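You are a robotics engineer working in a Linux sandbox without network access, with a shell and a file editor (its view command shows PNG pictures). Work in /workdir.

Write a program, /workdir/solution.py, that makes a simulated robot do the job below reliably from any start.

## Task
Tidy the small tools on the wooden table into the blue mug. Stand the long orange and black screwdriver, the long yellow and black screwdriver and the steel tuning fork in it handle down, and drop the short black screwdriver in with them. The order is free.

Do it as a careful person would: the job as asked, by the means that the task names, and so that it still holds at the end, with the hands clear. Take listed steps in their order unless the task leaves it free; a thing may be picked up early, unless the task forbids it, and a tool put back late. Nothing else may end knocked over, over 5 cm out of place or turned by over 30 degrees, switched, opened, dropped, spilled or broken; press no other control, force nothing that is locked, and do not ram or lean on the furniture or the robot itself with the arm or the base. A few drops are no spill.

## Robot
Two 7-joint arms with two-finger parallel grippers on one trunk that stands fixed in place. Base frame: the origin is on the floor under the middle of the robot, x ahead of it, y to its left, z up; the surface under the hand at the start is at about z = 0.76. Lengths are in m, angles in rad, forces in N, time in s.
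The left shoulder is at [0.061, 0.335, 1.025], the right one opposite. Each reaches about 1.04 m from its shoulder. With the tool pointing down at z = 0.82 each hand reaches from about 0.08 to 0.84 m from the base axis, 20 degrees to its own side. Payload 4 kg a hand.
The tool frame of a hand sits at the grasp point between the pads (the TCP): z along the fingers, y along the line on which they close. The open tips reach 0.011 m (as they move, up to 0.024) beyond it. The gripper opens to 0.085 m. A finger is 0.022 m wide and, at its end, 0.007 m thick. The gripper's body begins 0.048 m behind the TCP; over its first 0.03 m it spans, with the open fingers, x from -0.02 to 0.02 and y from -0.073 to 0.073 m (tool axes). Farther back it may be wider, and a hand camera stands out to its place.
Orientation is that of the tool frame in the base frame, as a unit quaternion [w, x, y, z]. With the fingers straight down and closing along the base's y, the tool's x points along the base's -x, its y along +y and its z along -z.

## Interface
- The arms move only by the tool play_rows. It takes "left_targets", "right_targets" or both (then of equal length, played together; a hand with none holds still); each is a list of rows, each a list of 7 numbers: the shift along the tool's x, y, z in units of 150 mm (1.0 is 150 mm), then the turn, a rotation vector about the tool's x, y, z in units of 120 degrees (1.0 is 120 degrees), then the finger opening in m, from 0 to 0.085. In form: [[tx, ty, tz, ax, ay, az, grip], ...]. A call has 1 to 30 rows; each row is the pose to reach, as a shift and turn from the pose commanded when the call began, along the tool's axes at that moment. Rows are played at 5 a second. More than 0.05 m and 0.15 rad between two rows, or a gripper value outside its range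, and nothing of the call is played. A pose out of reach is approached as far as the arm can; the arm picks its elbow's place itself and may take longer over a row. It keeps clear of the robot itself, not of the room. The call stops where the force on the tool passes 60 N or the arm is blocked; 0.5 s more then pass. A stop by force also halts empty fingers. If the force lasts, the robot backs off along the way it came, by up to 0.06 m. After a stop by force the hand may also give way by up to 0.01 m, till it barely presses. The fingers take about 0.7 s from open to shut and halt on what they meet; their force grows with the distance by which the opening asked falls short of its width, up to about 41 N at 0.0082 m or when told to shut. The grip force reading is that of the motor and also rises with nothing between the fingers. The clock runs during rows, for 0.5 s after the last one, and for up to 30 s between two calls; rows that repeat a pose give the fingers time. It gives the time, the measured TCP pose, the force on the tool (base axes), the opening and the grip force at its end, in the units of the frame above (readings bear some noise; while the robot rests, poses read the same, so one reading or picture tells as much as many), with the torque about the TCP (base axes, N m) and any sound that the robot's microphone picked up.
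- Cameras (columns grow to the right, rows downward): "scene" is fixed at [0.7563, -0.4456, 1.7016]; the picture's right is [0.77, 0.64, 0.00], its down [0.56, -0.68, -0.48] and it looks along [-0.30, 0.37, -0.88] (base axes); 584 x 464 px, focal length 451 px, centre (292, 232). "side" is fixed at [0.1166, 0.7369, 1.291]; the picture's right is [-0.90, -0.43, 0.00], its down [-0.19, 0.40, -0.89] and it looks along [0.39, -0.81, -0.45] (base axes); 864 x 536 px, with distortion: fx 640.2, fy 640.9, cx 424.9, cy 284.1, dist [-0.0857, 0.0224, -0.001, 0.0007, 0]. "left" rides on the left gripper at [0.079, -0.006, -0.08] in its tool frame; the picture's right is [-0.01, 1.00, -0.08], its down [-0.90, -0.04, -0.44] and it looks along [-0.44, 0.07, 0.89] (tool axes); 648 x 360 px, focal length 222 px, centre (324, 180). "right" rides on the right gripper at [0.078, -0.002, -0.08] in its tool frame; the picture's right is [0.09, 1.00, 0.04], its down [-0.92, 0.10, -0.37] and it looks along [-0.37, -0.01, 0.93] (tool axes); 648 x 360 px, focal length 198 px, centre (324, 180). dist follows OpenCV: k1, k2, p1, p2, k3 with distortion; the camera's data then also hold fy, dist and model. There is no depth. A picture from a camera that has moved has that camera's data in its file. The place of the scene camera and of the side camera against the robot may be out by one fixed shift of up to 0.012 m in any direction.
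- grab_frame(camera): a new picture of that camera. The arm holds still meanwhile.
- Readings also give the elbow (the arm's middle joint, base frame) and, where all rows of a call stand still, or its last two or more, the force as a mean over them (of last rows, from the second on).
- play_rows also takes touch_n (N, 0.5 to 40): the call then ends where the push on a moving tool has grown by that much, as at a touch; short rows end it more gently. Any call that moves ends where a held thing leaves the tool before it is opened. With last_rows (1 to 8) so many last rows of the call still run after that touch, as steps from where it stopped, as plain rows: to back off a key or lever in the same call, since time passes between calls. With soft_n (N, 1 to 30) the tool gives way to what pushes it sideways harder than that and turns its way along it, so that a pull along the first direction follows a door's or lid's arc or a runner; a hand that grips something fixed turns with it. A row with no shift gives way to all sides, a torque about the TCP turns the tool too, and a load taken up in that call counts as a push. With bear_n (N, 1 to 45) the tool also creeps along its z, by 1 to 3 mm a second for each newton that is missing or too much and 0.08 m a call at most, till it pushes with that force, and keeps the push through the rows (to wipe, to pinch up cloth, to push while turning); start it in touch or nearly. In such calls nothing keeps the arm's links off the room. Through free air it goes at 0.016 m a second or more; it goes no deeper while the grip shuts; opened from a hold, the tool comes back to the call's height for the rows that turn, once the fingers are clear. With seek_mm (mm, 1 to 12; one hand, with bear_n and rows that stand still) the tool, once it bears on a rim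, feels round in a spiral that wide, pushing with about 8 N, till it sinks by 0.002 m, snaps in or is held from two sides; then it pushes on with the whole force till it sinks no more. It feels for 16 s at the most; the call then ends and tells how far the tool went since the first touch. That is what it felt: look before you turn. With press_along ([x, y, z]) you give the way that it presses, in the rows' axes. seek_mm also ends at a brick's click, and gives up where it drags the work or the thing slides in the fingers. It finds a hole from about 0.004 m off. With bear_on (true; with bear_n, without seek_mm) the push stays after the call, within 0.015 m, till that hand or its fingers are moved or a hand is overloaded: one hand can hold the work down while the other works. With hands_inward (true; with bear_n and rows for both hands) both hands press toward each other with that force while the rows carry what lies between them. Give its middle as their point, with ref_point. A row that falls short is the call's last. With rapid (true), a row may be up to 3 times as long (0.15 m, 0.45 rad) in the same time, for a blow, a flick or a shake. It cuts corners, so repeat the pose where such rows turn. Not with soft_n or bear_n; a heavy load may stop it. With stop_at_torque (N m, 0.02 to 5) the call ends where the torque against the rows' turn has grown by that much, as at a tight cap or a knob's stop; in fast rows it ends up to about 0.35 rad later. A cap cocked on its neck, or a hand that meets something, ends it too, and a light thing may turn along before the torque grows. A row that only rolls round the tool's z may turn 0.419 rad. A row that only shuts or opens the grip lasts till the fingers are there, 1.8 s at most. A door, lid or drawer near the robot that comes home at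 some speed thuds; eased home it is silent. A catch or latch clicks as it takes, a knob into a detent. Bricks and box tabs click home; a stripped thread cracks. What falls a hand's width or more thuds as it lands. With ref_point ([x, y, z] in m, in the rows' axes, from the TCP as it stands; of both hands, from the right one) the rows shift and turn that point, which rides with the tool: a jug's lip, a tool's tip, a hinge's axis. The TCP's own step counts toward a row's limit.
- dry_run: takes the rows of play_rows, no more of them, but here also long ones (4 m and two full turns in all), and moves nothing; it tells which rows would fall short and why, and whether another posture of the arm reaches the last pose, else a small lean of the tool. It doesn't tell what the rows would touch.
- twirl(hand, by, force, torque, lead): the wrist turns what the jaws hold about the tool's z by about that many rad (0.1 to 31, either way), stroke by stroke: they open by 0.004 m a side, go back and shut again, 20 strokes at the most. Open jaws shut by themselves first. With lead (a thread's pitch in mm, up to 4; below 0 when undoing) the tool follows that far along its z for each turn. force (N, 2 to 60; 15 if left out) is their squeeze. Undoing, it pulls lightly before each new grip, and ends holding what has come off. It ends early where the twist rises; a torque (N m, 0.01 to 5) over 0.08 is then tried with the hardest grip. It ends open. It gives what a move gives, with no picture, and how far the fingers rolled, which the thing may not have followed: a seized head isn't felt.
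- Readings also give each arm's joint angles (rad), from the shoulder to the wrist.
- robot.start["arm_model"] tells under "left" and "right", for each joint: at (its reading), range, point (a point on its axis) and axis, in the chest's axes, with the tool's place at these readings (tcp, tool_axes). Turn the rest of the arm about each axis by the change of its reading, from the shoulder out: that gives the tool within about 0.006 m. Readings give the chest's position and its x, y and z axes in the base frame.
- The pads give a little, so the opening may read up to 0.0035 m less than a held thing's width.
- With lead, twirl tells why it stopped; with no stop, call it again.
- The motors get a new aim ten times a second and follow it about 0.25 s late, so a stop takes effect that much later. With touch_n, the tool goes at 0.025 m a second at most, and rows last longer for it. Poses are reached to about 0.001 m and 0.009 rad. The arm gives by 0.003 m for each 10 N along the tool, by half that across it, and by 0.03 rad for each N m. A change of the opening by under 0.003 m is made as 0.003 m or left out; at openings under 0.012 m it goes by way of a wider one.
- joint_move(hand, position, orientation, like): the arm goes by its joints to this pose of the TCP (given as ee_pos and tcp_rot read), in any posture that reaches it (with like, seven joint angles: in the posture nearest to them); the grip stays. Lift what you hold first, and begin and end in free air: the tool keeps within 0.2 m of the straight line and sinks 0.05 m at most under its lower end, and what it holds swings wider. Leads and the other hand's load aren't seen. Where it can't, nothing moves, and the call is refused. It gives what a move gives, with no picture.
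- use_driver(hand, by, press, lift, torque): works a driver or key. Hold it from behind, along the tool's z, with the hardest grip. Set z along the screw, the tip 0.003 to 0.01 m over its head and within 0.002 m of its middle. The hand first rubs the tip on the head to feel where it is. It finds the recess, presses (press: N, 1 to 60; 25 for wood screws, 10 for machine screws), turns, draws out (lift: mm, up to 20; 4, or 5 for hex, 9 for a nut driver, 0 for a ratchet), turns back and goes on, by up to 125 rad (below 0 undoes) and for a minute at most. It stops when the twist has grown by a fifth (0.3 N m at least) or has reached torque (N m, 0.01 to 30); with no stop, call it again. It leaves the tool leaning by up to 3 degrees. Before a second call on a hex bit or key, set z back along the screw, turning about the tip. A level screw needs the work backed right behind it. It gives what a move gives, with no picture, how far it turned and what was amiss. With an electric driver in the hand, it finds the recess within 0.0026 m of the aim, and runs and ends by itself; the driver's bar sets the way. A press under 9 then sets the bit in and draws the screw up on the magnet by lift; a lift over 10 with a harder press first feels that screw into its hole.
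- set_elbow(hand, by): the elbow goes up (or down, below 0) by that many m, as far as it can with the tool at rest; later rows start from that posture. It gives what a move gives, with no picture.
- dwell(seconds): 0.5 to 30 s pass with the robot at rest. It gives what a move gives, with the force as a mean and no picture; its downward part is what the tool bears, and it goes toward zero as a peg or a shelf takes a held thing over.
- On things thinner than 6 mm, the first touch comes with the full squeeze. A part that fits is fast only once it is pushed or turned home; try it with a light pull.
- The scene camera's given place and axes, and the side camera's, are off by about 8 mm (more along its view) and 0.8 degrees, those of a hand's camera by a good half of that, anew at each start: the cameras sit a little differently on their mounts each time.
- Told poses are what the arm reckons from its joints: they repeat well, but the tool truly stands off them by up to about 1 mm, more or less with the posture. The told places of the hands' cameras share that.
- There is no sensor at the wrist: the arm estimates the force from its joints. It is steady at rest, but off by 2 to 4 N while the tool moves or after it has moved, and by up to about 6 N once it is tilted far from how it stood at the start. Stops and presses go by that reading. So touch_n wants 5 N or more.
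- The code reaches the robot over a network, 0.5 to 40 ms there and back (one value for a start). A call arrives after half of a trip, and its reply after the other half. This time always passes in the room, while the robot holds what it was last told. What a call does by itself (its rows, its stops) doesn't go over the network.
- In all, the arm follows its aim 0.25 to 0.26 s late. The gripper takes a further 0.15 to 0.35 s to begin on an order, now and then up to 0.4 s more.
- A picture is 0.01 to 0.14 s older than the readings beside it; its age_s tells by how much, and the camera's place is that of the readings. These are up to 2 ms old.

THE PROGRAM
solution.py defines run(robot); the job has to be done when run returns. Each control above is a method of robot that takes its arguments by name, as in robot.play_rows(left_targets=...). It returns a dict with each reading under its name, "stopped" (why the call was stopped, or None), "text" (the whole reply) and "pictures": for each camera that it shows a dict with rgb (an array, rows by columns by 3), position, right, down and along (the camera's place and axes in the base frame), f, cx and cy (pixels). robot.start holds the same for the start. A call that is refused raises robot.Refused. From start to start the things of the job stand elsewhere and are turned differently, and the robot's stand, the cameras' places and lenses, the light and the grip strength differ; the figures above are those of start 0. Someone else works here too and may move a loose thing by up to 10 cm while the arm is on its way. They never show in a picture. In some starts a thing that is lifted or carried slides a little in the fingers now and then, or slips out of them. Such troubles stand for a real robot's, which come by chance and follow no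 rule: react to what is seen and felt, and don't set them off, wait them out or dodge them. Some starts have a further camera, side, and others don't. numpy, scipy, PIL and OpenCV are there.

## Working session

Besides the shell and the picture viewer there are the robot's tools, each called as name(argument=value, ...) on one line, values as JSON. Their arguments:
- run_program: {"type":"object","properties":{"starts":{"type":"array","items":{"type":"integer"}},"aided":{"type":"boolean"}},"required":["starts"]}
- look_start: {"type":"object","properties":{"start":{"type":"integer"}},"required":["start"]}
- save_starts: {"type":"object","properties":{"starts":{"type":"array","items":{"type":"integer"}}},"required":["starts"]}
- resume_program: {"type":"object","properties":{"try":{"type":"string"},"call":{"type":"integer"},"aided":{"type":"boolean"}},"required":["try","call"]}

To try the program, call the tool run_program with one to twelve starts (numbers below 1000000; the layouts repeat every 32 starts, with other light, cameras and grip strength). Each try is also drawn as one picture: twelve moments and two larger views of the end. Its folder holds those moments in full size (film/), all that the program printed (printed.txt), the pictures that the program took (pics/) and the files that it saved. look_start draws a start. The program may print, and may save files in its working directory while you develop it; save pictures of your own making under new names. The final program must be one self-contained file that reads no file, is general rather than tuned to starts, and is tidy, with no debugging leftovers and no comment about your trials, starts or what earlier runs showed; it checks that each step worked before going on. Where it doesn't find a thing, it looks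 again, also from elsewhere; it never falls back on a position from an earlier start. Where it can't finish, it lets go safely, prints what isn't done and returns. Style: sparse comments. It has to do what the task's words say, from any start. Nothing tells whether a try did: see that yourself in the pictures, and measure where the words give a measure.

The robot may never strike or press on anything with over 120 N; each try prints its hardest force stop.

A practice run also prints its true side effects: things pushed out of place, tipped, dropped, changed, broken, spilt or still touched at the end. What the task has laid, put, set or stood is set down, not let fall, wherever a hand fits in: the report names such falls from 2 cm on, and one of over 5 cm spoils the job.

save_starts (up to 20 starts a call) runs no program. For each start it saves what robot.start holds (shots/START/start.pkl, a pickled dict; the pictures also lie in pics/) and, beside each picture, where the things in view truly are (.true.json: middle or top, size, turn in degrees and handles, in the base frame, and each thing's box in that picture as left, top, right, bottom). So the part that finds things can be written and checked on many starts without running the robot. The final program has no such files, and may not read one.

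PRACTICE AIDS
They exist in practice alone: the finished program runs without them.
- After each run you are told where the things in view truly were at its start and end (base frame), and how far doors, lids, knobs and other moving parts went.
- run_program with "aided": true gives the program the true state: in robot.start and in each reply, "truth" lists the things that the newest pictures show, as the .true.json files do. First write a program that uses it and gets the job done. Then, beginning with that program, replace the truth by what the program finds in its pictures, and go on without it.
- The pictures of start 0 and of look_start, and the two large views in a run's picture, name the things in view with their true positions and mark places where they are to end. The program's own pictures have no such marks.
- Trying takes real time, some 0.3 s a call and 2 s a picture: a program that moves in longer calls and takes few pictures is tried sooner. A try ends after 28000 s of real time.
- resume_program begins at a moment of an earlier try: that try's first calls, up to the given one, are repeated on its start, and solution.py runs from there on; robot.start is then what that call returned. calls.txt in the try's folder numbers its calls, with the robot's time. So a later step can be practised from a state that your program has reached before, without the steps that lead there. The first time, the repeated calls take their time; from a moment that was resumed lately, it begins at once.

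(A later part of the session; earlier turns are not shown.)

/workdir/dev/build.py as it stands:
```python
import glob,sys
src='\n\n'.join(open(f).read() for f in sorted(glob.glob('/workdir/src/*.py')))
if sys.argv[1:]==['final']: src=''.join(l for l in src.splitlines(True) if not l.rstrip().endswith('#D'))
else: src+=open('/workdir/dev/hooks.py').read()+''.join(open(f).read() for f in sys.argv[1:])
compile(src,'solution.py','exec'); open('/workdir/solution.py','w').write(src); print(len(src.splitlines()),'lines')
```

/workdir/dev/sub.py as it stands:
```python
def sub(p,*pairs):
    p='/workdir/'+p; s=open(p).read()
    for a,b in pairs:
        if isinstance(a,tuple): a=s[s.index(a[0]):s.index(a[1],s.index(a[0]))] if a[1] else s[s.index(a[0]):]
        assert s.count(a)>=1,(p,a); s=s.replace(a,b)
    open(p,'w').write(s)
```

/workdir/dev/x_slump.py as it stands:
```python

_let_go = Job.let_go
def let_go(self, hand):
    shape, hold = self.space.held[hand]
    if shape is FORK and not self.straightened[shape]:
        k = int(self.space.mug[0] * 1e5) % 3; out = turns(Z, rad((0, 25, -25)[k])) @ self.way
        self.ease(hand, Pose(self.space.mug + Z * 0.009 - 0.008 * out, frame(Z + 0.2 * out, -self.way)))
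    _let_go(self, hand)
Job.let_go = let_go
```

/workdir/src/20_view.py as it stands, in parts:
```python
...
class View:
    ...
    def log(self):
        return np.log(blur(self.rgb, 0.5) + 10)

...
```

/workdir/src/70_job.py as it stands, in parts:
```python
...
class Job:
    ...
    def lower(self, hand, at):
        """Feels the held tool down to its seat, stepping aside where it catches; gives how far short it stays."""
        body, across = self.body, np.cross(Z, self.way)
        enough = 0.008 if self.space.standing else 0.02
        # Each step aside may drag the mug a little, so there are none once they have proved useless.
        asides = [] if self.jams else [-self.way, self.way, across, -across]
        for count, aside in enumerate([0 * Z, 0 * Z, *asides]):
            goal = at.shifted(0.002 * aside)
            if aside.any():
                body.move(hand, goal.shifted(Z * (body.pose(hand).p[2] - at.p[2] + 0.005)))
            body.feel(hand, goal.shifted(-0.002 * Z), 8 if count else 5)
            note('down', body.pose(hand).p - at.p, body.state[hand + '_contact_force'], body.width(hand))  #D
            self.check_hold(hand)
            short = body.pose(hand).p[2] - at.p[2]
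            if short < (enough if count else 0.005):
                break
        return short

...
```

```bash
cd /workdir && python3 - <<'E'
import glob,re
for f in sorted(glob.glob('runs/0[23]*/log.txt')):
    seq=[];name=''
    for l in open(f):
        if ' PUT ' in l: name=l.split('PUT')[1].strip()
        if '] down ' in l:
            seq.append(round(1000*float(re.findall(r'down \[([^\]]*)\]',l)[0].split()[2])))
        elif seq and 'STOPPED' not in l:
            if len(seq)>1: print(f[5:-8],name,seq)
            seq=[]
E
python3 dev/build.py dev/x_slump.py
```

```text
020_start0 yellow screwdriver [13, 0]
020_start0 short screwdriver [14, -2]
021_start1 yellow screwdriver [7, 0]
021_start3 yellow screwdriver [63, 63, -1]
022_start6 yellow screwdriver [14, 14, 9, 7, 0]
022_start9 short screwdriver [15, -2]
023_start10 yellow screwdriver [16, 8, 1]
023_start15 yellow screwdriver [65, 66, 1]
023_start16 yellow screwdriver [13, 0]
023_start18 yellow screwdriver [22, 19, 14, 14, 14, 9]
023_start18 short screwdriver [13, 10, 13, 12, 12, -2]
023_start19 orange screwdriver [21, -1]
023_start19 yellow screwdriver [63, 64, -1]
023_start8 yellow screwdriver [86, 65, 65, 65, 65, 65]
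023_start8 yellow screwdriver [87, 66, 66, 13, 2]
023_start8 short screwdriver [15, 14, 15, 15, 15, -2]
024_start10 yellow screwdriver [64, 64, 64, 0]
024_start32 yellow screwdriver [66, 66, 66, 6, 6, 6]
024_start35 orange screwdriver [64, 0]
024_start35 yellow screwdriver [21, 0]
024_start38 tuning fork [7, 3]
024_start38 yellow screwdriver [65, 65, 3]
024_start41 yellow screwdriver [64, 64, 0]
025_start77 short screwdriver [70, -3]
027_start30 tuning fork [46, 1]
027_start30 yellow screwdriver [25, 22, 23, 16, 9, 11]
029_start52 yellow screwdriver [10, 6, 2]
029_start57 tuning fork [88, 2]
029_start58 yellow screwdriver [10, 7, 0]
029_start60 yellow screwdriver [13, 15, 0]
029_start61 yellow screwdriver [15, 0]
029_start62 yellow screwdriver [8, 0]
036_start323 yellow screwdriver [62, 58, 52, 48, 49, 46, 42]
036_start323 yellow screwdriver [79, 65, 57, 1]
036_start38 tuning fork [76, 3]
036_start38 orange screwdriver [61, 33, 32, -1]
036_start38 yellow screwdriver [73, 73, 70, 58, 0]
036_start38 short screwdriver [68, -3]
036_start53 orange screwdriver [60, 34, 32, 30, 29, 23, 24]
036_start53 orange screwdriver [70, 33, 31, 29, 29, 16, 21]
036_start53 orange screwdriver [64, -2]
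036_start53 yellow screwdriver [88, 47, 47, 46, 40, 40, 40]
036_start53 yellow screwdriver [43, 42, 39, 39, 39, 39, 39]
036_start53 yellow screwdriver [39, 38, 38, 38, 38, 38, 38]
036_start53 yellow screwdriver [62, 57, 64, 56, 52, 54, 39]
036_start59 orange screwdriver [48, -1]
036_start59 short screwdriver [9, -1]
1919 lines
```

```bash
cd /workdir && python3 - <<'E'
exec(open('dev/sub.py').read())
sub('src/70_job.py',
("""        # Each step aside may drag the mug a little, so there are none once they have proved useless.
        asides = [] if self.jams else [-self.way, self.way, across, -across]
""","""        # Each step aside may drag the mug a little, so they are given up after two jams.
        asides = [-self.way, self.way, across, -across, -2 * self.way] * (sum(self.jams.values()) < 2)
"""))
E
python3 dev/build.py dev/x_slump.py
```

```text
1919 lines
```

run_program(starts=[323,38,59,53], aided=true)

```text
start 323: the program ran to its end; ended at 733 s after 415 calls; force stops 0; side effects: none; picture: runs/037_start323/film.png
truly, at the start (base frame, m): cross screwdriver middle [0.366, 0.061, 0.773], turned -17.0 degrees; mug middle [0.568, 0.096, 0.805], turned -10.0 degrees; flat screwdriver middle [0.743, -0.168, 0.773], turned -43.0 degrees; tuning fork middle [0.28, 0.18, 0.76], turned 126.0 degrees; stubby screwdriver middle [0.362, -0.102, 0.774], turned 106.0 degrees; kitchen scale middle [0.446, -0.323, 0.766], turned -90.0 degrees; kitchen scale tare button middle [0.36, -0.378, 0.777], slid to -0.0 (shut 0.0, open 0.002)
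truly, at the end (base frame, m): cross screwdriver middle [0.545, 0.083, 0.866], turned -161.0 degrees; mug middle [0.585, 0.081, 0.805], turned 5.0 degrees; flat screwdriver middle [0.575, -0.062, 0.77], turned -155.0 degrees; tuning fork middle [0.581, 0.087, 0.818], turned 95.0 degrees; stubby screwdriver middle [0.575, 0.066, 0.812], turned 18.0 degrees; kitchen scale tare button middle [0.36, -0.378, 0.777], slid to -0.0 (shut 0.0, open 0.002); trumpet middle [0.403, 0.605, 0.816], turned -71.0 degrees; kitchen scale middle [0.446, -0.323, 0.766], turned -90.0 degrees
truly, parts that move: kitchen scale tare button slides from 0 (shut) to 2 (open) mm: -0 at the start, -0 to -0 on the way, -0 at the end; trumpet third valve slides from 0 (shut) to 15 (open) mm: -0 at the start, -0 to -0 on the way, -0 at the end; trumpet case lid turns from 0 (shut) to 92 (open) degrees: -0 at the start, -0 to -0 on the way, -0 at the end; trumpet second valve slides from 0 (shut) to 15 (open) mm: -0 at the start, -0 to -0 on the way, -0 at the end; trumpet first valve slides from 0 (shut) to 15 (open) mm: -0 at the start, -0 to -0 on the way, -0 at the end
Not done: the yellow screwdriver is not down in the mug (the yellow screwdriver had to be laid down again).

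start 38: the program ran to its end; ended at 539 s after 314 calls; force stops 0; side effects: none; picture: runs/037_start38/film.png
truly, at the start (base frame, m): cross screwdriver middle [0.308, 0.162, 0.781], turned -45.0 degrees; mug middle [0.573, 0.189, 0.813], turned 90.0 degrees; flat screwdriver middle [0.67, -0.16, 0.781], turned -163.0 degrees; tuning fork middle [0.362, -0.026, 0.768], turned -127.0 degrees; stubby screwdriver middle [0.487, -0.138, 0.782], turned 103.0 degrees; trumpet middle [0.382, 0.54, 0.823], turned -66.0 degrees; kitchen scale middle [0.424, -0.331, 0.774], turned -66.0 degrees
truly, at the end (base frame, m): cross screwdriver middle [0.549, 0.175, 0.874], turned -149.0 degrees; mug middle [0.569, 0.186, 0.813], turned 84.0 degrees; flat screwdriver middle [0.581, 0.017, 0.781], turned 180.0 degrees; tuning fork middle [0.579, 0.176, 0.826], turned 98.0 degrees; stubby screwdriver middle [0.567, 0.146, 0.82], turned -72.0 degrees; trumpet middle [0.382, 0.54, 0.823], turned -66.0 degrees; kitchen scale tare button middle [0.368, -0.416, 0.784], slid to -0.0 (shut 0.0, open 0.002); kitchen scale middle [0.424, -0.331, 0.774], turned -66.0 degrees; trumpet third valve middle [0.435, 0.558, 0.789], slid to -0.0 (shut 0.0, open 0.015); trumpet second valve middle [0.424, 0.581, 0.788], slid to -0.0 (shut 0.0, open 0.015); trumpet first valve middle [0.414, 0.604, 0.788], slid to -0.0 (shut 0.0, open 0.015)
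truly, parts that move: kitchen scale tare button slides from 0 (shut) to 2 (open) mm: -0 at the start, -0 to -0 on the way, -0 at the end; trumpet third valve slides from 0 (shut) to 15 (open) mm: -0 at the start, -0 to -0 on the way, -0 at the end; trumpet second valve slides from 0 (shut) to 15 (open) mm: -0 at the start, -0 to -0 on the way, -0 at the end; trumpet first valve slides from 0 (shut) to 15 (open) mm: -0 at the start, -0 to -0 on the way, -0 at the end; trumpet case lid turns from 0 (shut) to 92 (open) degrees: -0 at the start, -0 to -0 on the way, -0 at the end
Not done: the yellow screwdriver is not down in the mug (the yellow screwdriver had to be laid down again).

start 59: the program ran to its end; ended at 765 s after 426 calls; force stops 2, the hardest at 87 N; side effects: none; picture: runs/037_start59/film.png
truly, at the start (base frame, m): cross screwdriver middle [0.408, 0.026, 0.769], turned 86.0 degrees; mug middle [0.569, -0.045, 0.801], turned -158.0 degrees; flat screwdriver middle [0.707, -0.023, 0.769], turned 96.0 degrees; tuning fork middle [0.459, -0.045, 0.757], turned -94.0 degrees; stubby screwdriver middle [0.292, -0.062, 0.77], turned 14.0 degrees; kitchen scale middle [0.412, -0.243, 0.763], turned -93.0 degrees; kitchen scale tare button middle [0.323, -0.294, 0.773], slid to -0.0 (shut 0.0, open 0.002); trumpet middle [0.469, 0.549, 0.812], turned -115.0 degrees
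truly, at the end (base frame, m): cross screwdriver middle [0.633, 0.003, 0.862], turned 91.0 degrees; mug middle [0.619, -0.026, 0.801], turned -157.0 degrees; flat screwdriver middle [0.656, -0.033, 0.868], turned 9.0 degrees; tuning fork middle [0.656, -0.015, 0.818], turned 90.0 degrees; stubby screwdriver middle [0.619, -0.026, 0.817], turned 135.0 degrees; trumpet middle [0.469, 0.549, 0.812], turned -115.0 degrees; kitchen scale tare button middle [0.323, -0.294, 0.773], slid to -0.0 (shut 0.0, open 0.002); kitchen scale middle [0.412, -0.243, 0.763], turned -93.0 degrees
truly, parts that move: kitchen scale tare button slides from 0 (shut) to 2 (open) mm: -0 at the start, -0 to -0 on the way, -0 at the end; trumpet third valve slides from 0 (shut) to 15 (open) mm: -0 at the start, -0 to -0 on the way, -0 at the end; trumpet second valve slides from 0 (shut) to 15 (open) mm: -0 at the start, -0 to -0 on the way, -0 at the end; trumpet first valve slides from 0 (shut) to 15 (open) mm: -0 at the start, -0 to -0 on the way, -0 at the end; trumpet case lid turns from 0 (shut) to 92 (open) degrees: -0 at the start, -0 to -0 on the way, -0 at the end

start 53: the program ran to its end; ended at 807 s after 437 calls; force stops 0; side effects: none; picture: runs/037_start53/film.png
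truly, at the start (base frame, m): cross screwdriver middle [0.57, 0.282, 0.775], turned -173.0 degrees; mug middle [0.791, 0.164, 0.808], turned 117.0 degrees; flat screwdriver middle [0.826, -0.084, 0.776], turned 18.0 degrees; tuning fork middle [0.441, 0.006, 0.763], turned 75.0 degrees; stubby screwdriver middle [0.352, -0.24, 0.777], turned 172.0 degrees; trumpet middle [0.483, 0.579, 0.818], turned -74.0 degrees; trumpet third valve middle [0.537, 0.59, 0.784], slid to -0.0 (shut 0.0, open 0.015)
truly, at the end (base frame, m): cross screwdriver middle [0.794, 0.17, 0.869], turned -4.0 degrees; mug middle [0.782, 0.169, 0.808], turned 118.0 degrees; flat screwdriver middle [0.805, 0.133, 0.875], turned -10.0 degrees; tuning fork middle [0.811, 0.149, 0.823], turned 64.0 degrees; stubby screwdriver middle [0.767, 0.156, 0.828], turned 128.0 degrees; trumpet middle [0.483, 0.579, 0.818], turned -74.0 degrees; kitchen scale tare button middle [0.516, -0.339, 0.779], slid to -0.0 (shut 0.0, open 0.002)
truly, parts that move: trumpet third valve slides from 0 (shut) to 15 (open) mm: -0 at the start, -0 to -0 on the way, -0 at the end; kitchen scale tare button slides from 0 (shut) to 2 (open) mm: -0 at the start, -0 to -0 on the way, -0 at the end; trumpet second valve slides from 0 (shut) to 15 (open) mm: -0 at the start, -0 to -0 on the way, -0 at the end; trumpet case lid turns from 0 (shut) to 92 (open) degrees: -0 at the start, -0 to -0 on the way, -0 at the end; trumpet first valve slides from 0 (shut) to 15 (open) mm: -0 at the start, -0 to -0 on the way, -0 at the end
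```

```bash
cd /workdir && grep -v "candidates\|route\|ways\| lying " runs/037_start59/log.txt | cut -c1-230 | sed -n 1,200p
```

```text
[16 14s] survey: table 0.7536 way 30.0 mug [ 0.5862 -0.0383  0.7536]
[16 14s] PICK tuning fork left 1.98 [-1.  0.  0.]
[27 61s] touch [ 0.0004 -0.0005 -0.0023] [0.0, 0.4, 1.2]
[30 64s] width 0.0199
[32 66s] PUT tuning fork
[42 89s] #4 held tuning q 0.66 seen 1.88 d [-2  1 -3] [0 1 0] ERR [ 0.8 -0.3 -3.1]
[42 89s] #5 mug mug q 0.15 seen 1.01 d [-17  -1   0] [0 0 0] ERR [-71.2 -16.9  -0.5]
[45 89s] #6 search mug q 0.66 seen 1.12 d [0 0 0] [0 0 0] ERR [ 1.5  1.6 -0.3]
[45 89s] SETBACK the mug is not where it was
[45 89s] PUT tuning fork
[56 112s] #7 held tuning q 0.64 seen 1.92 d [ 2 -1  2] [ 0 -2  0] ERR [ 0.2  0.4 -1.1]
[56 112s] #8 mug mug q 0.83 seen 1.00 d [-1 -2  0] [0 0 0] ERR [ 0.3 -0.2  0.1]
[60 114s] #9 held tuning q 0.47 seen 1.87 d [-1  0  0] [0 0 0] ERR [ 1.5 -0.3 -1.1]
[60 114s] #10 mug mug q 0.82 seen 0.92 d [1 1 0] [0 0 0] ERR [1.  0.7 0. ]
[63 124s] down [ 0.0005 -0.0002  0.003 ] [3.8, -1.8, 0.7] 0.0199
[64 126s]   TRUE mug [0. 0. 0.] 0 | flat [ 33 -90  15] [ 57 -34  15] 0 | tuni [ 4  0 68] 80
[71 133s]   TRUE mug [0. 0. 0.] 0 | flat [ 33 -90  15] [ 57 -34  15] 0 | tuni [ 4  2 58] 55
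[71 133s] #11 mug mug q 0.74 seen 1.58 d [-1 -1  0] [0 0 0] ERR [ 0.3 -0.3 -0.1]
[71 133s] #12 standing tuning q 0.56 seen 1.20 d [-2  0 -4] [ 0 -1  1] ERR [3.1 0.1 7.1] AT [[-3, 1, 21], [13, 1, 94]]
[71 133s]   leeway orange screwdriver [0]
[71 133s] PICK orange screwdriver left 1.08 [-0.9848  0.     -0.1736]
[86 160s] width 0.006
[88 163s]   leeway orange screwdriver [0]
[88 163s] PUT orange screwdriver
[98 182s] #16 held orange q 0.92 seen 1.46 d [0 1 1] [0 0 0] H [ 1  0 48]
[98 182s] #17 mug mug q 0.77 seen 0.89 d [1 1 0] [0 0 0] ERR [ 1.2  0.4 -0.1]
[98 182s] #18 standing tuning q 0.67 seen 0.52 d [-2 -2  0] [ -3  -9 -29] ERR [12.8  2.4  4.1] AT [[0, 1, 20], [25, -4, 90]]
[98 182s]   leeway orange screwdriver [0]
[102 185s] #19 held orange q 0.80 seen 1.52 d [1 0 1] [0 0 0] H [ 0  0 47]
[102 185s] #20 mug mug q 0.78 seen 0.88 d [ 2 -1  0] [0 0 0] ERR [ 3.2 -1.1 -0.3]
[102 185s]   leeway orange screwdriver [0]
[104 192s] down [-0.0004  0.0009  0.0412] [4.6, -3.0, -1.8] 0.006
[105 193s] down [ 0.0007 -0.0008  0.0349] [4.5, -2.3, 1.9] 0.006
[107 195s] down [-0.0017 -0.0005  0.0345] [3.9, -2.9, 0.4] 0.006
[109 198s] down [0.0018 0.0008 0.0297] [4.8, -0.6, -0.5] 0.006
[111 200s] down [-0.001   0.0021  0.031 ] [5.6, -1.9, -0.5] 0.006
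[113 202s] down [ 0.0015 -0.0016  0.0235] [3.7, -1.0, -2.2] 0.006
[115 205s] down [-0.0037 -0.0018 -0.0022] [4.4, -0.9, -0.3] 0.006
[116 206s]   TRUE mug [-11.   4.   0.] 0 | cros [-10   9  55] [ -3  11 110] 82 | tuni [16 -6 63] 65
[123 212s]   TRUE mug [-11.   4.   0.] 0 | cros [-3 10 52] [ 17  15 105] 69 | tuni [14 -6 64] 71
[123 212s] #21 mug mug q 0.77 seen 1.42 d [-12   5   0] [0 0 0] ERR [ 2.1 -0.6  0. ]
[126 212s] #22 search mug q 0.75 seen 1.57 d [0 0 0] [0 0 0] ERR [ 1.8 -0.6 -0.1]
[126 212s] SETBACK the mug is not where it was
[126 212s]   leeway yellow screwdriver [2, 0]
[126 212s] PICK yellow screwdriver left 4.88 [-0.9254 -0.1632 -0.342 ]
[129 223s]   DETOUR left False
[136 232s] STOPPED play_rows stopped in row 5 (left hand): the force on the tool passed its limit a [(0.0512, 1.0, [0.7155, 0.0258, 0.8756]), (0.0852, 0.0, [0.3001, -0.3706, 1.1548])]
[137 234s] STOPPED play_rows stopped in row 6 (left hand): the force on the tool passed its limit a [(0.0396, 0.0, [0.7158, 0.0272, 0.8767]), (0.0852, 0.0, [0.2999, -0.3705, 1.155])]
[137 234s] SETBACK stopped in row 6 (left hand): the force on the tool passed its limit at 74 N (the readings are from after the stop); the commanded pose is now the measured one
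[137 234s]   leeway yellow screwdriver [2, 0]
[137 234s] PICK yellow screwdriver right 0.36 [-1.  0.  0.]
[154 264s] width 0.0336
[156 266s]   leeway yellow screwdriver [2, 0]
[156 266s] LAY yellow screwdriver [0.5799 0.0999 0.765 ]
[163 286s] SETBACK the yellow screwdriver had to be laid down again
[163 286s]   leeway yellow screwdriver [2, 0]
[163 286s] PICK yellow screwdriver left 1.05 [-0.9848  0.     -0.1736]
[179 310s] width 0.006
[181 313s]   leeway yellow screwdriver [2, 0]
[181 313s] PUT yellow screwdriver
[191 331s] #30 held yellow q 0.83 seen 1.45 d [-6  1 -2] [0 3 0] H [ 1 -1 48]
[191 331s] #31 mug mug q 0.83 seen 0.70 d [ 4 -2  0] [0 0 0] ERR [ 2.4  0.6 -0.7]
[191 331s] #32 standing orange q 0.66 seen 0.64 d [17 31  2] [  33   -7 -120] H [ 0  3 49] AT [[-16, -7, 22], [18, 6, 87]]
[191 331s] #33 standing tuning q 0.71 seen 0.26 d [-3  1  1] [-1 -1 -8] ERR [-3.3 15.5 -2.4] AT [[0, 4, 20], [25, -3, 89]]
[191 331s]   leeway yellow screwdriver [5, -17]
[191 331s] SETBACK there is no room for the yellow screwdriver
[191 331s]   leeway yellow screwdriver [5, -17]
[194 343s] LAY yellow screwdriver [0.4999 0.0599 0.765 ]
[202 367s] SETBACK the yellow screwdriver had to be laid down again
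[202 367s]   leeway yellow screwdriver [5, -17]
[202 367s] STRAIGHTEN orange screwdriver
[209 380s] #34 mug mug q 0.83 seen 1.05 d [ 0  0 -1] [0 0 0] ERR [ 2.   0.6 -1. ]
[209 380s] #35 standing orange q 0.62 seen 1.41 d [1 2 0] [1 0 0] H [-1  2 49] AT [[-17, -5, 22], [17, 8, 86]]
[209 380s] #36 standing tuning q 0.61 seen 0.60 d [0 4 0] [  2   1 -17] ERR [-4.4 13.3 -2. ] AT [[-3, 1, 20], [23, -3, 90]]
[212 387s] width 0.006 [ 0.0001 -0.0003  0.0001]
[213 392s]   TRUE mug [-8.  1.  0.] 0 | cros [ 3 14 53] [  9  21 108] 89 | tuni [ 12 -16  63] 78
[220 398s]   TRUE mug [-8.  1.  0.] 0 | cros [ 3 15 52] [ 10  23 108] 89 | tuni [ 12 -16  63] 78
[220 398s] #37 mug mug q 0.83 seen 1.17 d [0 0 0] [0 0 0] ERR [ 1.8  0.4 -0.5]
[220 398s] #38 standing orange q 0.64 seen 1.19 d [ 6 10 -1] [ 5 -8  0] H [ 2 -1 47] AT [[-2, 12, 22], [10, 18, 95]]
[220 398s] #39 standing tuning q 0.62 seen 0.77 d [-4 -3  1] [ 0  1 15] ERR [-0.3 14.6 -1.3] AT [[2, 0, 20], [27, -3, 89]]
[220 398s]   leeway yellow screwdriver [-5, -6]
[220 398s] PICK yellow screwdriver left 1.14 [-0.9397  0.     -0.342 ]
[234 423s] width 0.006
[236 425s]   leeway yellow screwdriver [-5, -6]
[236 425s] PUT yellow screwdriver
[239 432s]   DETOUR right False
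[246 443s] #43 held yellow q 0.83 seen 1.67 d [0 1 1] [0 0 0] H [ 1 -1 47]
[246 443s] #44 mug mug q 0.82 seen 0.91 d [0 1 0] [0 0 0] ERR [ 1.4  1.2 -0.4]
[246 443s] #45 standing orange q 0.72 seen 0.92 d [0 0 0] [0 0 0] H [ 2 -1 47] AT [[-2, 10, 22], [10, 17, 94]]
[246 443s] #46 standing tuning q 0.76 seen 0.47 d [0 0 0] [ 1  1 13] ERR [-1.6 14.9 -0.7] AT [[2, -1, 20], [26, -3, 90]]
[246 443s]   leeway yellow screwdriver [-7, -7]
[246 443s] SETBACK there is no room for the yellow screwdriver
[246 443s]   leeway yellow screwdriver [-7, -7]
[246 443s]   DETOUR right False
[249 453s] LAY yellow screwdriver [0.46   0.0602 0.765 ]
[257 480s] SETBACK the yellow screwdriver had to be laid down again
[257 480s]   leeway yellow screwdriver [-7, -7]
[257 480s] STRAIGHTEN tuning fork
[257 480s] SETBACK no hand can get at the tuning fork
[257 480s]   leeway yellow screwdriver [-7, -7]
[257 480s] STRAIGHTEN orange screwdriver
[265 500s] #47 mug mug q 0.86 seen 1.10 d [1 0 0] [0 0 0] ERR [ 2.   1.  -0.5]
[265 500s] #48 standing orange q 0.67 seen 1.49 d [1 0 0] [0 0 0] H [ 1 -1 47] AT [[-3, 11, 22], [9, 18, 94]]
[265 500s] #49 standing tuning q 0.63 seen 0.94 d [-7  4  1] [ 2  3 -3] ERR [ 2.2 13.2 -0.8] AT [[5, -7, 20], [27, -4, 90]]
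[268 506s] width 0.006 [ 0.0002  0.0005 -0.    ]
[269 508s]   TRUE mug [-8.  2.  0.] 0 | cros [ 7 16 54] [  6  22 110] 95 | tuni [ 12 -15  63] 78
[276 514s]   TRUE mug [-8.  2.  0.] 0 | cros [ 8 15 52] [  8  20 108] 93 | tuni [ 12 -15  63] 78
[276 514s] #50 mug mug q 0.82 seen 1.19 d [0 0 0] [0 0 0] ERR [ 2.2  0.6 -0.3]
[276 514s] #51 standing orange q 0.64 seen 1.29 d [ 2  4 -2] [ 0 -2  0] H [ 1  0 47] AT [[5, 14, 21], [8, 17, 95]]
[276 514s] #52 standing tuning q 0.63 seen 0.93 d [0 1 0] [1 0 0] ERR [ 2.  12.  -0.3] AT [[4, -7, 20], [26, -4, 91]]
[276 514s]   leeway yellow screwdriver [0, -3]
[276 514s] PICK yellow screwdriver left 1.5 [-0.9698  0.171  -0.1736]
[291 546s] width 0.006
[292 547s] STOPPED play_rows stopped in row 3 (left hand): the held thing left the tool; the comman [(0.0, 17.0, [0.4677, 0.0325, 0.8153]), (0.0852, 0.0, [0.3005, -0.3705, 1.1549])]
[292 547s] SETBACK stopped in row 3 (left hand): the held thing left the tool; the commanded pose is now the measured one
[292 547s]   leeway yellow screwdriver [0, -3]
[292 547s] SETBACK the yellow screwdriver slipped out of the fingers
[292 547s]   leeway yellow screwdriver [0, -3]
[295 547s] #56 search yellow q 0.80 seen 0.81 d [0 0 0] [0 0 0] H [ 1 -1 47]
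[295 547s]   leeway yellow screwdriver [0, -3]
[295 547s] PICK yellow screwdriver left 1.52 [-0.9848  0.1736  0.    ]
[306 561s] width 0.006
[308 564s]   leeway yellow screwdriver [0, -3]
[308 564s] PUT yellow screwdriver
[319 591s] #60 held yellow q 0.87 seen 1.48 d [1 1 0] [1 0 0] H [ 0 -1 46]
[319 591s] #61 mug mug q 0.93 seen 0.67 d [-1  0  0] [0 0 0] ERR [ 1.   0.3 -0.3]
[319 591s] #62 standing orange q 0.70 seen 0.66 d [ 1 -1  1] [0 0 0] H [ 0  0 46] AT [[5, 15, 22], [9, 17, 96]]
[319 591s] #63 standing tuning q 0.79 seen 0.41 d [2 2 0] [ 1 -1 -1] ERR [ 0.8 11.5 -0.3] AT [[3, -8, 21], [27, -4, 90]]
[319 591s]   leeway yellow screwdriver [-1, -2]
[323 594s] #64 held yellow q 0.85 seen 1.53 d [-1  0  0] [0 0 0] H [ 0  0 47]
[323 594s] #65 mug mug q 0.87 seen 0.66 d [0 0 0] [0 0 0] ERR [ 1.1  0.4 -0.2]
[323 594s]   leeway yellow screwdriver [-1, -2]
[325 602s] down [ 0.0004 -0.      0.0124] [4.4, -4.0, 2.1] 0.006
[326 603s] down [ 0.     -0.0003  0.0105] [3.9, -2.3, -2.5] 0.006
[328 605s] down [-0.0015 -0.0008  0.0013] [3.8, -0.4, 5.7] 0.006
[329 607s]   TRUE mug [-5.  4. -1.] 1 | cros [ 9 15 54] [ 12  19 110] 91 | flat [ -1 -17  56] [  7 -20 116] 82 | tuni [20 -8 65] 77
[336 614s]   TRUE mug [-5.  3.  0.] 0 | cros [ 6 16 52] [  7  21 108] 93 | flat [  0 -17  54] [ 10 -22 114] 82 | tuni [20 -7 64] 76
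[336 614s] #66 mug mug q 0.78 seen 1.20 d [4 0 0] [0 0 0] ERR [ 2.7 -0.1 -0.5]
[336 614s] #67 standing yellow q 0.81 seen 1.22 d [ 0 -1 -1] [-2 -1  0] H [ 1  0 47] AT [[-8, -14, 24], [9, -18, 96]]
[336 614s] #68 standing orange q 0.74 seen 1.14 d [-1  0 -1] [0 0 0] H [ 0  0 48] AT [[2, 16, 21], [6, 19, 95]]
[336 614s] #69 standing tuning q 0.53 seen 0.51 d [-6  3  2] [2 5 8] ERR [-3.8 -1.4  0.1] AT [[2, -10, 21], [21, -1, 92]]
[336 614s]   leeway short screwdriver [15, -3, -3]
[336 614s] PICK short screwdriver left 1.07 [-0.9613  0.      0.2756]
[351 650s] width 0.0355
[353 652s] STOPPED play_rows stopped in row 1 (left hand): the held thing left the tool; the comman [(0.0, 15.7, [0.2589, -0.0698, 0.8191]), (0.0852, 0.0, [0.3008, -0.37, 1.1544])]
[353 652s] SETBACK stopped in row 1 (left hand): the held thing left the tool; the commanded pose is now the measured one
[353 652s]   leeway short screwdriver [15, -3, -3]
[353 652s] SETBACK the short screwdriver slipped out of the fingers
[353 652s]   leeway short screwdriver [15, -3, -3]
[356 652s] #73 search short  q 0.92 seen 0.70 d [0 0 0] [0 0 0] H [ 0  0 21]
[356 652s]   leeway short screwdriver [15, -3, -3]
[356 652s] PICK short screwdriver left 1.07 [-0.9613  0.      0.2756]
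[367 666s] width 0.036
[369 670s]   leeway short screwdriver [15, -3, -3]
[369 670s] PUT short screwdriver
[372 677s] STOPPED joint_move stopped (left hand): the held thing left the tool; the commanded pose  [(0.0, 17.0, [0.4467, -0.0952, 0.9132]), (0.0852, 0.0, [0.3007, -0.37, 1.1545])]
[372 677s] SOUND heard: thud
[372 677s] SETBACK stopped (left hand): the held thing left the tool; the commanded pose is now the measured one
[372 677s]   leeway short screwdriver [15, -3, -3]
[372 677s] SETBACK the short screwdriver slipped out of the fingers
[372 677s]   leeway short screwdriver [15, -3, -3]
[375 677s] #77 search short  q 0.88 seen 0.54 d [0 0 0] [0 0 0] H [ 1  1 22]
[375 677s]   leeway short screwdriver [15, -3, -3]
[375 677s] PICK short screwdriver left 1.27 [-0.9403  0.1999  0.2756]
[386 691s] width 0.0364
[388 694s]   leeway short screwdriver [15, -3, -3]
[388 694s] PUT short screwdriver
[398 714s] #81 held short  q 0.76 seen 1.98 d [ 0 -1  1] [ 0 -2  0] H [-1  0 20]
[398 714s] #82 mug mug q 0.70 seen 0.87 d [0 1 0] [0 0 0] ERR [ 2.7  0.9 -0.4]
[398 714s] #83 standing yellow q 0.79 seen 0.92 d [-2  0  0] [0 1 0] H [ 2  0 47] AT [[-7, -15, 24], [9, -19, 96]]
[398 714s] #84 standing orange q 0.80 seen 0.88 d [-1  1  1] [0 0 0] H [ 0 -1 47] AT [[2, 14, 22], [6, 17, 96]]
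[398 714s] #85 standing tuning q 0.64 seen 0.35 d [-4 -1  2] [0 1 6] ERR [-1.6  0.4  1.5] AT [[5, -11, 23], [23, -1, 94]]
[398 714s]   leeway short screwdriver [17, -3, -3]
[402 717s] #86 held short  q 0.77 seen 1.99 d [0 0 0] [0 0 0] H [-1  0 20]
[402 717s] #87 mug mug q 0.74 seen 1.09 d [-1  0  0] [0 0 0] ERR [ 2.2  0.8 -0.4]
[402 717s]   leeway short screwdriver [18, -2, -3]
[404 723s] down [ 0.0001 -0.0002 -0.0024] [3.0, -1.1, 0.0] 0.0364
[404 723s]   TRUE mug [-5.  3.  0.] 0 | cros [ 6 16 52] [  7  21 108] 93 | flat [  0 -17  54] [ 10 -22 114] 82 | tuni [20 -7 64] 76 | stub [-15   1 121] [-12  -1  95] 84
[411 729s]   TRUE mug [-5.  3.  0.] 0 | cros [ 6 16 52] [  7  21 108] 93 | flat [  0 -17  54] [ 11 -22 114] 82 | tuni [20 -7 64] 76 | stub [-18   1  98] [-16   0  73] 85
[411 729s] #88 mug mug q 0.69 seen 1.23 d [ 0 -2  0] [0 0 0] ERR [ 2.4 -0.8  0. ]
[411 729s] #89 standing short  q 0.59 seen 0.82 d [  1   0 -14] [-3 -1  0] H [ 2 -1 21] AT [[-18, 4, 103], [-16, 7, 30]]
[411 729s] #90 standing yellow q 0.75 seen 1.13 d [0 0 0] [0 0 0] H [ 2  0 47] AT [[-7, -14, 24], [10, -18, 96]]
[411 729s] #91 standing orange q 0.85 seen 0.94 d [0 0 0] [0 0 0] H [ 0 -1 47] AT [[3, 15, 21], [7, 18, 95]]
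[411 729s] #92 standing tuning q 0.76 seen 0.46 d [-15   3   0] [ 9  7 15] ERR [ 2.3  7.  -1.4] AT [[18, -14, 21], [27, 9, 90]]
[411 729s] NUDGE 0.019448843222324548 0.010703513042712526
[414 742s] pressed [0.0007 0.     0.0073] [3.4, -0.1, 2.0]
[418 745s]   TRUE mug [-5.  3.  0.] 0 | cros [ 6 16 52] [  9  20 108] 92 | flat [  0 -17  54] [ 11 -22 114] 82 | tuni [20 -7 64] 76 | stub [-17   1  89] [-18   2  63] 93
[418 745s] #93 mug mug q 0.71 seen 1.05 d [0 1 0] [0 0 0] ERR [ 2.3 -0.2 -0. ]
[418 745s] #94 standing short  q 0.62 seen 0.44 d [ 0 -1  1] [ 2 -1  0] H [ 2  2 18] AT [[-17, 0, 92], [-16, -3, 18]]
[418 745s] #95 standing yellow q 0.79 seen 1.11 d [ 0  0 -1] [0 0 0] H [ 2  0 47] AT [[-7, -14, 23], [10, -18, 95]]
[418 745s] #96 standing orange q 0.85 seen 0.97 d [1 0 0] [ 0 -1  0] H [ 0 -1 47] AT [[2, 15, 21], [8, 18, 95]]
[418 745s] #97 standing tuning q 0.70 seen 0.51 d [-2  1  1] [ 0  1 -2] ERR [ 3.7  7.1 -0.8] AT [[20, -15, 21], [28, 8, 91]]
[426 765s] end 276 MB 120 cpu
```

```bash
cd /workdir && for s in 323 38 53; do echo == $s; grep "down\|TRUE\|SETBACK\|STRAIGHTEN\|standing tuning" runs/037_start$s/log.txt | cut -c1-170 | sed -e 's/\] \[[-0-9., ]*\] 0\.0[0-9]*$/]/' | head -75; done
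```

```text
== 323
[50 110s] down [-0.0003 -0.      0.0044]
[51 111s]   TRUE mug [0. 0. 0.] 0 | tuni [ 4 -3 68] 79
[58 118s]   TRUE mug [0. 0. 0.] 0 | tuni [ 4 -1 59] 55
[58 118s] #9 standing tuning q 0.67 seen 0.84 d [-9 -2 -2] [-4  1  0] ERR [3.7 5.8 7.3] AT [[3, 3, 22], [14, -8, 94]]
[83 172s] #15 standing tuning q 0.51 seen 0.43 d [-6  1  0] [  0   0 -23] ERR [ 6.3 11.1  6.5] AT [[10, 2, 21], [21, -9, 94]]
[90 184s] down [-0.0002  0.0002 -0.0002]
[91 185s]   TRUE mug [-1.  1.  0.] 0 | cros [ 5 17 53] [  2  20 109] 92 | tuni [ -1 -12  61] 59
[98 192s]   TRUE mug [-1.  1.  0.] 0 | cros [ 5 17 53] [  2  20 109] 92 | tuni [  0 -12  60] 58
[98 192s] #20 standing tuning q 0.49 seen 0.87 d [-2  4  0] [-2  0 -8] ERR [ 3.8 14.9  4.7] AT [[8, -3, 21], [18, -16, 93]]
[115 221s] SETBACK stopped (right hand): the held thing left the tool; the commanded pose is now the measured one
[115 221s] SETBACK the yellow screwdriver slipped out of the fingers
[133 245s] SETBACK stopped (right hand): the held thing left the tool; the commanded pose is now the measured one
[133 245s] SETBACK the yellow screwdriver slipped out of the fingers
[158 284s] #35 standing tuning q 0.30 seen 0.15 d [-3  4  3] [  3   1 -11] ERR [ 5.8 16.2  7.1] AT [[10, -7, 23], [21, -15, 95]]
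[164 292s] down [-0.0004 -0.0004  0.0693]
[165 294s] down [-0.0001 -0.0004  0.0669]
[167 296s] down [-0.0006 -0.0019  0.0626]
[169 298s] down [0.0005 0.0023 0.0656]
[171 300s] down [-0.0019 -0.      0.0553]
[173 302s] down [ 0.002  -0.0006  0.055 ]
[175 305s] down [-0.0018 -0.0031  0.0499]
[176 307s] SETBACK the yellow screwdriver does not go into the mug
[186 344s] SETBACK the yellow screwdriver had to be laid down again
[186 344s] STRAIGHTEN orange screwdriver
[193 355s] #40 standing tuning q 0.74 seen 0.59 d [-22   0   5] [ -7  29 -45] ERR [-3.8  7.5  3.6] AT [[23, -9, 20], [4, 2, 91]]
[197 366s]   TRUE mug [ 16. -18.   0.] 0 | cros [ 1  4 54] [ -3   0 110] 94 | tuni [ -1 -23  67] 73
[204 372s]   TRUE mug [ 17. -20.   0.] 0 | cros [ 2 15 53] [ -4  24 108] 91 | tuni [ 11 -10  61] 60
[207 372s] SETBACK the mug is not where it was
[207 372s] STRAIGHTEN tuning fork
[207 372s] SETBACK no hand can get at the tuning fork
[207 372s] STRAIGHTEN tuning fork
[207 372s] SETBACK no hand can get at the tuning fork
[228 417s] SETBACK the yellow screwdriver had to be laid down again
[239 430s] SETBACK stopped in row 3 (right hand): the held thing left the tool; the commanded pose is now the measured one
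[239 430s] SETBACK the yellow screwdriver slipped out of the fingers
[254 447s] SETBACK stopped in row 6 (right hand): the held thing left the tool; the commanded pose is now the measured one
[254 447s] SETBACK the yellow screwdriver slipped out of the fingers
[276 484s] SETBACK the yellow screwdriver had to be laid down again
[288 500s] SETBACK stopped in row 1 (right hand): the held thing left the tool; the commanded pose is now the measured one
[288 500s] SETBACK the short screwdriver slipped out of the fingers
[310 535s] SETBACK stopped (right hand): the held thing left the tool; the commanded pose is now the measured one
[310 535s] SETBACK the short screwdriver slipped out of the fingers
[336 573s] #72 standing tuning q 0.50 seen 0.72 d [-9  3  2] [ 2  0 -4] ERR [1.8 1.6 6. ] AT [[22, -19, 23], [6, -7, 95]]
[340 577s] SETBACK there is no room for the short screwdriver
[350 612s] SETBACK the short screwdriver had to be laid down again
[350 612s] STRAIGHTEN orange screwdriver
[358 630s] #77 standing tuning q 0.72 seen 0.92 d [ 2 28  4] [ 27  25 -84] ERR [2.4 8.5 0.8] AT [[3, -19, 21], [29, -4, 88]]
[362 640s]   TRUE mug [ 17. -20.   0.] 0 | cros [ 4 16 53] [  3  19 109] 90 | tuni [ 11 -11  61] 61
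[369 647s]   TRUE mug [ 17. -20.   0.] 0 | cros [ 2 17 53] [ -2  22 109] 92 | tuni [ 11 -11  61] 61
[369 647s] #80 standing tuning q 0.78 seen 0.80 d [ 0 -1 -1] [  0   0 -10] ERR [2.5 8.6 0.3] AT [[3, -21, 20], [29, -5, 87]]
[395 696s] #87 standing tuning q 0.71 seen 0.45 d [-1  2  0] [1 0 5] ERR [ 1.9  8.4 -0.2] AT [[2, -19, 19], [29, -5, 87]]
[401 705s] down [-0.0001 -0.0003 -0.0029]
[401 705s]   TRUE mug [ 17. -20.   0.] 0 | cros [ 2 17 53] [ -2  22 109] 92 | tuni [ 11 -11  61] 61 | stub [-13  -7 117] [-10  -8  92] 83
[408 712s]   TRUE mug [ 17. -20.   0.] 0 | cros [ 2 17 53] [ -2  22 109] 92 | tuni [ 11 -11  61] 61 | stub [-13  -8  81] [-11 -11  55] 85
[408 712s] #93 standing tuning q 0.69 seen 0.60 d [ 1 -7 -1] [-3  0 -1] ERR [ 5.4  8.  -0.4] AT [[2, -26, 20], [28, -8, 87]]
== 38
[48 98s] down [-0.0002  0.0003  0.0727]
[49 103s] down [ 0.0003 -0.0003  0.0028]
[50 104s]   TRUE mug [0. 0. 0.] 0 | tuni [ 2 -1 68] 78
[57 112s]   TRUE mug [0. 0. 0.] 0 | tuni [ 4  0 59] 55
[57 112s] #9 standing tuning q 0.65 seen 0.92 d [-6  0 -1] [0 2 0] ERR [0.6 2.5 9.3] AT [[0, 0, 23], [12, 0, 96]]
[82 152s] #15 standing tuning q 0.55 seen 0.42 d [-9 -4 -1] [-4  2  3] ERR [2.6 8.5 7.5] AT [[8, 3, 21], [17, -2, 95]]
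[88 161s] down [ 0.0002 -0.0002  0.0516]
[89 164s] down [ 0.0007  0.0007 -0.0022]
[90 165s]   TRUE mug [-4. -1.  0.] 0 | cros [-7 16 54] [-10  19 110] 93 | tuni [  4 -12  60] 59
[97 172s]   TRUE mug [-4. -1.  0.] 0 | cros [-6 16 52] [-10  17 109] 93 | tuni [  4 -13  60] 59
[97 172s] #20 standing tuning q 0.50 seen 0.84 d [1 5 0] [ 0  1 -3] ERR [-0.5  9.4  6.2] AT [[9, -5, 21], [17, -10, 94]]
[119 204s] #27 standing tuning q 0.73 seen 0.39 d [16 22  0] [ 13 -14   7] ERR [5.4 5.5 2.1] AT [[-3, -24, 20], [21, -10, 88]]
[125 212s] down [-0.0001 -0.0004  0.0674]
[126 214s] down [ 0.0002 -0.0004  0.0532]
[128 216s] down [-0.0011 -0.0022  0.0492]
[130 218s] down [0.0013 0.0018 0.0537]
[132 220s] down [-0.0019  0.0003  0.0476]
[134 223s] down [ 0.0017 -0.0004  0.0491]
[136 225s] down [-0.001  -0.004   0.0429]
[137 228s] SETBACK the yellow screwdriver does not go into the mug
[146 258s] SETBACK the yellow screwdriver had to be laid down again
[146 258s] STRAIGHTEN orange screwdriver
[153 269s] #32 standing tuning q 0.71 seen 0.77 d [ 0 -5  1] [-1 -1 -4] ERR [2.6 5.  1.8] AT [[-3, -17, 20], [23, -5, 88]]
[157 277s]   TRUE mug [-5. -2.  0.] 0 | cros [ 2 17 54] [  0  20 111] 92 | tuni [ 7 -8 60] 58
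[164 284s]   TRUE mug [-5. -2.  0.] 0 | cros [ 2 17 52] [ -1  19 109] 93 | tuni [ 7 -8 60] 58
[164 284s] #35 standing tuning q 0.67 seen 0.79 d [ 0 -4  1] [-1 -2 -1] ERR [3.3 7.3 1.3] AT [[-2, -16, 20], [27, -5, 87]]
[187 319s] #42 standing tuning q 0.77 seen 0.33 d [-1  4  0] [4 1 9] ERR [2.9 7.3 1.1] AT [[-1, -18, 20], [26, -3, 87]]
[193 327s] down [-0.0002  0.0002  0.0585]
[194 328s] down [ 0.0009 -0.001   0.0533]
[196 331s] down [-0.0013 -0.0013  0.048 ]
[198 333s] down [0.0006 0.0014 0.0492]
[200 335s] down [-0.0024  0.0006  0.0466]
[202 337s] down [0.0021 0.0002 0.0478]
[204 340s] down [-0.001  -0.0037  0.0388]
[205 342s] SETBACK the yellow screwdriver does not go into the mug
[214 372s] SETBACK the yellow screwdriver had to be laid down again
[214 372s] STRAIGHTEN orange screwdriver
[221 383s] #47 standing tuning q 0.68 seen 0.59 d [-4  0  1] [1 1 1] ERR [1.7 9.4 1. ] AT [[3, -16, 19], [29, -1, 87]]
[225 391s]   TRUE mug [-6. -3.  0.] 0 | cros [ 6 16 54] [  2  19 110] 92 | tuni [ 9 -9 61] 60
[232 398s]   TRUE mug [-6. -3.  0.] 0 | cros [ 5 16 52] [  1  18 109] 93 | tuni [ 10 -10  61] 60
[232 398s] #50 standing tuning q 0.68 seen 0.69 d [3 0 0] [-1 -1 -4] ERR [3.  7.7 0.6] AT [[1, -18, 20], [29, -4, 87]]
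[255 431s] #57 standing tuning q 0.71 seen 0.36 d [0 0 0] [  1   0 -14] ERR [1.9 8.3 0.5] AT [[0, -18, 20], [29, -3, 87]]
[261 439s] down [0.0001 0.     0.0496]
[262 441s] down [0.0003 0.0001 0.0394]
[263 443s] SETBACK the yellow screwdriver does not go into the mug
[273 472s] SETBACK the yellow screwdriver had to be laid down again
[295 508s] #66 standing tuning q 0.84 seen 0.40 d [ 2 -2  0] [-1 -1  5] ERR [0.4 5.9 0.3] AT [[-1, -17, 20], [29, -3, 87]]
[301 517s] down [-0.0001  0.0003 -0.0025]
[301 517s]   TRUE mug [-6. -2.  0.] 0 | cros [ 4 16 52] [  0  18 109] 93 | tuni [ 11 -10  61] 61 | stub [-17  -6 123] [-22  -6  97] 83
[308 523s]   TRUE mug [-6. -3.  0.] 0 | cros [ 6 16 52] [  2  19 109] 92 | tuni [11 -9 61] 60 | stub [-18  -4  81] [-22  -6  55] 83
[308 523s] #72 standing tuning q 0.81 seen 0.60 d [0 3 0] [2 0 2] ERR [2.4 6.5 0.2] AT [[-1, -19, 21], [29, -3, 86]]
== 53
[27 63s] SETBACK the tuning fork is not where it was
[60 112s] down [-0.0001 -0.0002  0.0053]
[61 113s] down [ 0.0001 -0.0005  0.0051]
[62 114s]   TRUE mug [0. 0. 0.] 0 | tuni [10  1 68] 80
[69 122s]   TRUE mug [0. 0. 0.] 0 | tuni [ 5  2 59] 55
[69 122s] #12 standing tuning q 0.53 seen 0.96 d [-4 -2 -5] [-1  2  5] ERR [3.9 0.9 7.8] AT [[2, 3, 22], [12, 2, 95]]
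[90 166s] SETBACK stopped (left hand): the held thing left the tool; the commanded pose is now the measured one
[90 166s] SETBACK the orange screwdriver slipped out of the fingers
[122 224s] #22 standing tuning q 0.69 seen 0.67 d [-11  26   2] [22 -4 26] ERR [13.3  0.9  4.4] AT [[15, -16, 21], [20, 11, 90]]
[128 233s] down [-0.      0.      0.0566]
[129 235s] down [ 0.0005 -0.0004  0.0432]
[131 238s] down [-0.0021  0.0004  0.0408]
[133 242s] down [ 0.0027  0.0008 -0.0009]
[134 243s]   TRUE mug [-4.  2.  0.] 0 | cros [-7 14 53] [ -8  16 109] 89 | tuni [ 5 -8 61] 82
[141 251s]   TRUE mug [-4.  2.  0.] 0 | cros [-9 14 52] [-13  20 109] 92 | tuni [ 5 -8 61] 82
[141 251s] #27 standing tuning q 0.52 seen 1.03 d [-1  1  0] [0 2 2] ERR [14.2  7.   3.1] AT [[20, -20, 21], [23, 5, 91]]
[167 303s] SETBACK the yellow screwdriver had to be laid down again
[190 341s] #37 standing tuning q 0.71 seen 0.39 d [ 26 -37   8] [-32  14  98] ERR [-0.3  4.4  2.8] AT [[-15, -7, 24], [21, -2, 88]]
[190 341s] SETBACK there is no room for the yellow screwdriver
[201 387s] SETBACK the yellow screwdriver had to be laid down again
[201 387s] STRAIGHTEN tuning fork
[201 387s] SETBACK no hand can get at the tuning fork
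[201 387s] STRAIGHTEN orange screwdriver
[215 420s] #40 standing tuning q 0.70 seen 0.84 d [ 5 -1  0] [ 0 -2 -8] ERR [1.7 2.2 2.5] AT [[-13, -10, 23], [21, -2, 88]]
[219 428s]   TRUE mug [-4.  3.  0.] 0 | cros [ 2 18 54] [  0  20 111] 92 | tuni [ 4 -8 62] 82
[226 436s]   TRUE mug [-5.  5.  0.] 0 | cros [ 2 15 52] [ -2  15 108] 93 | tuni [ 5 -9 61] 82
[226 436s] #43 standing tuning q 0.68 seen 0.75 d [ 4  4 -1] [ 2 -3 -2] ERR [4.3 0.7 0.3] AT [[-10, -14, 20], [21, -4, 87]]
[243 470s] SETBACK stopped in row 6 (right hand): the held thing left the tool; the commanded pose is now the measured one
[243 470s] SETBACK the yellow screwdriver slipped out of the fingers
[275 524s] #54 standing tuning q 0.78 seen 0.20 d [-7  2  1] [1 3 5] ERR [2.5 3.5 1.1] AT [[-11, -8, 21], [21, -3, 88]]
[281 534s] down [-0.0009 -0.0007  0.0592]
[282 535s] down [-0.0005 -0.0006  0.059 ]
[284 539s] down [-0.0014  0.0005  0.0395]
[286 541s] down [ 0.0019 -0.0009  0.0357]
[288 543s] down [-0.0005  0.0017  0.0297]
[290 546s] down [ 0.0006 -0.0011  0.0311]
[292 548s] down [-0.0045 -0.0015  0.028 ]
[293 552s]   TRUE mug [-8.  6. -1.] 7 | cros [ 6 17 56] [  9  23 112] 85 | flat [  2 -17  79] [ 28 -23 133] 66 | tuni [ 16 -10  64] 57
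[300 560s]   TRUE mug [-14.   4.   0.] 0 | cros [ 4 17 53] [ -4  24 109] 98 | flat [ -8 -16  63] [  3 -27 121] 83 | tuni [15 -8 61] 62
[303 560s] SETBACK the mug is not where it was
[303 560s] STRAIGHTEN yellow screwdriver
[315 592s] #62 standing tuning q 0.49 seen 0.49 d [-2  2 -1] [0 0 9] ERR [-8.6  2.5 -0.3] AT [[-11, -7, 20], [21, -2, 86]]
[319 602s]   TRUE mug [-10.   6.  -3.] 5 | cros [ 4 18 57] [ -2  26 113] 95 | flat [ -5 -15  69] [ 14 -22 125] 75 | tuni [16 -6 66] 59
[326 609s]   TRUE mug [-10.   4.   0.] 0 | cros [ 3 17 53] [ -8  21 109] 98 | flat [ -3 -16  62] [ 12 -25 120] 80 | tuni [16 -5 62] 63
[326 609s] #66 standing tuning q 0.52 seen 0.40 d [7 1 2] [ 1 -4  0] ERR [-9.8 -1.7  0.1] AT [[-9, -9, 20], [18, -2, 88]]
[326 609s] STRAIGHTEN orange screwdriver
[340 640s] #70 standing tuning q 0.49 seen 0.42 d [-6  9  3] [  3   2 -16] ERR [-10.3   6.    1.6] AT [[-7, 3, 21], [18, 6, 90]]
[344 650s]   TRUE mug [-9.  5.  0.] 0 | cros [ 7 15 55] [  7  15 112] 89 | flat [ -4 -17  58] [  9 -23 116] 81 | tuni [19 -9 63] 69
[351 657s]   TRUE mug [-9.  5.  0.] 0 | cros [ 6 16 53] [  6  15 109] 90 | flat [ -4 -17  58] [ 10 -24 116] 80 | tuni [19 -9 63] 69
[351 657s] #74 standing tuning q 0.67 seen 0.40 d [41  8  9] [  8 -18 -19] ERR [ 2.1 -4.1  1.7] AT [[16, -25, 21], [23, -5, 92]]
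[371 694s] SETBACK stopped (right hand): the held thing left the tool; the commanded pose is now the measured one
[371 694s] SETBACK the short screwdriver slipped out of the fingers
[387 716s] SETBACK stopped in row 6 (right hand): the held thing left the tool; the commanded pose is now the measured one
[387 716s] SETBACK the short screwdriver slipped out of the fingers
[411 752s] #90 standing tuning q 0.50 seen 0.22 d [ 0  3 -1] [  1  -2 -13] ERR [ 2.8 -1.5 -0.7] AT [[18, -25, 19], [24, -3, 89]]
[417 762s] down [ 0.0002  0.0004 -0.0029]
[417 762s]   TRUE mug [-9.  5.  0.] 0 | cros [ 6 16 53] [  6  15 109] 90 | flat [ -4 -17  58] [ 10 -24 116] 80 | tuni [19 -9 63] 69 | stub [-17   5 121] [-20   6  96] 82
[424 768s]   TRUE mug [-9.  5.  0.] 0 | cros [ 7 15 53] [  7  14 109] 89 | flat [ -4 -17  57] [ 10 -24 116] 80 | tuni [19 -9 63] 69 | stub [-19   2  94] [-22   9  70] 80
[424 768s] #97 standing tuning q 0.55 seen 0.37 d [-1  6 -1] [ 2 -1 -1] ERR [ 4.5 -1.  -0.7] AT [[21, -24, 19], [26, -3, 89]]
[431 784s]   TRUE mug [-9.  5.  0.] 0 | cros [ 7 15 53] [  8  15 109] 89 | flat [ -3 -17  57] [  9 -23 115] 80 | tuni [19 -9 63] 69 | stub [-19   2  93] [-22   9  68] 80
[431 784s] #102 standing tuning q 0.59 seen 0.36 d [ 0 -1  1] [ 0 -2  2] ERR [3.7 0.5 0.3] AT [[20, -23, 20], [25, 0, 90]]
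```

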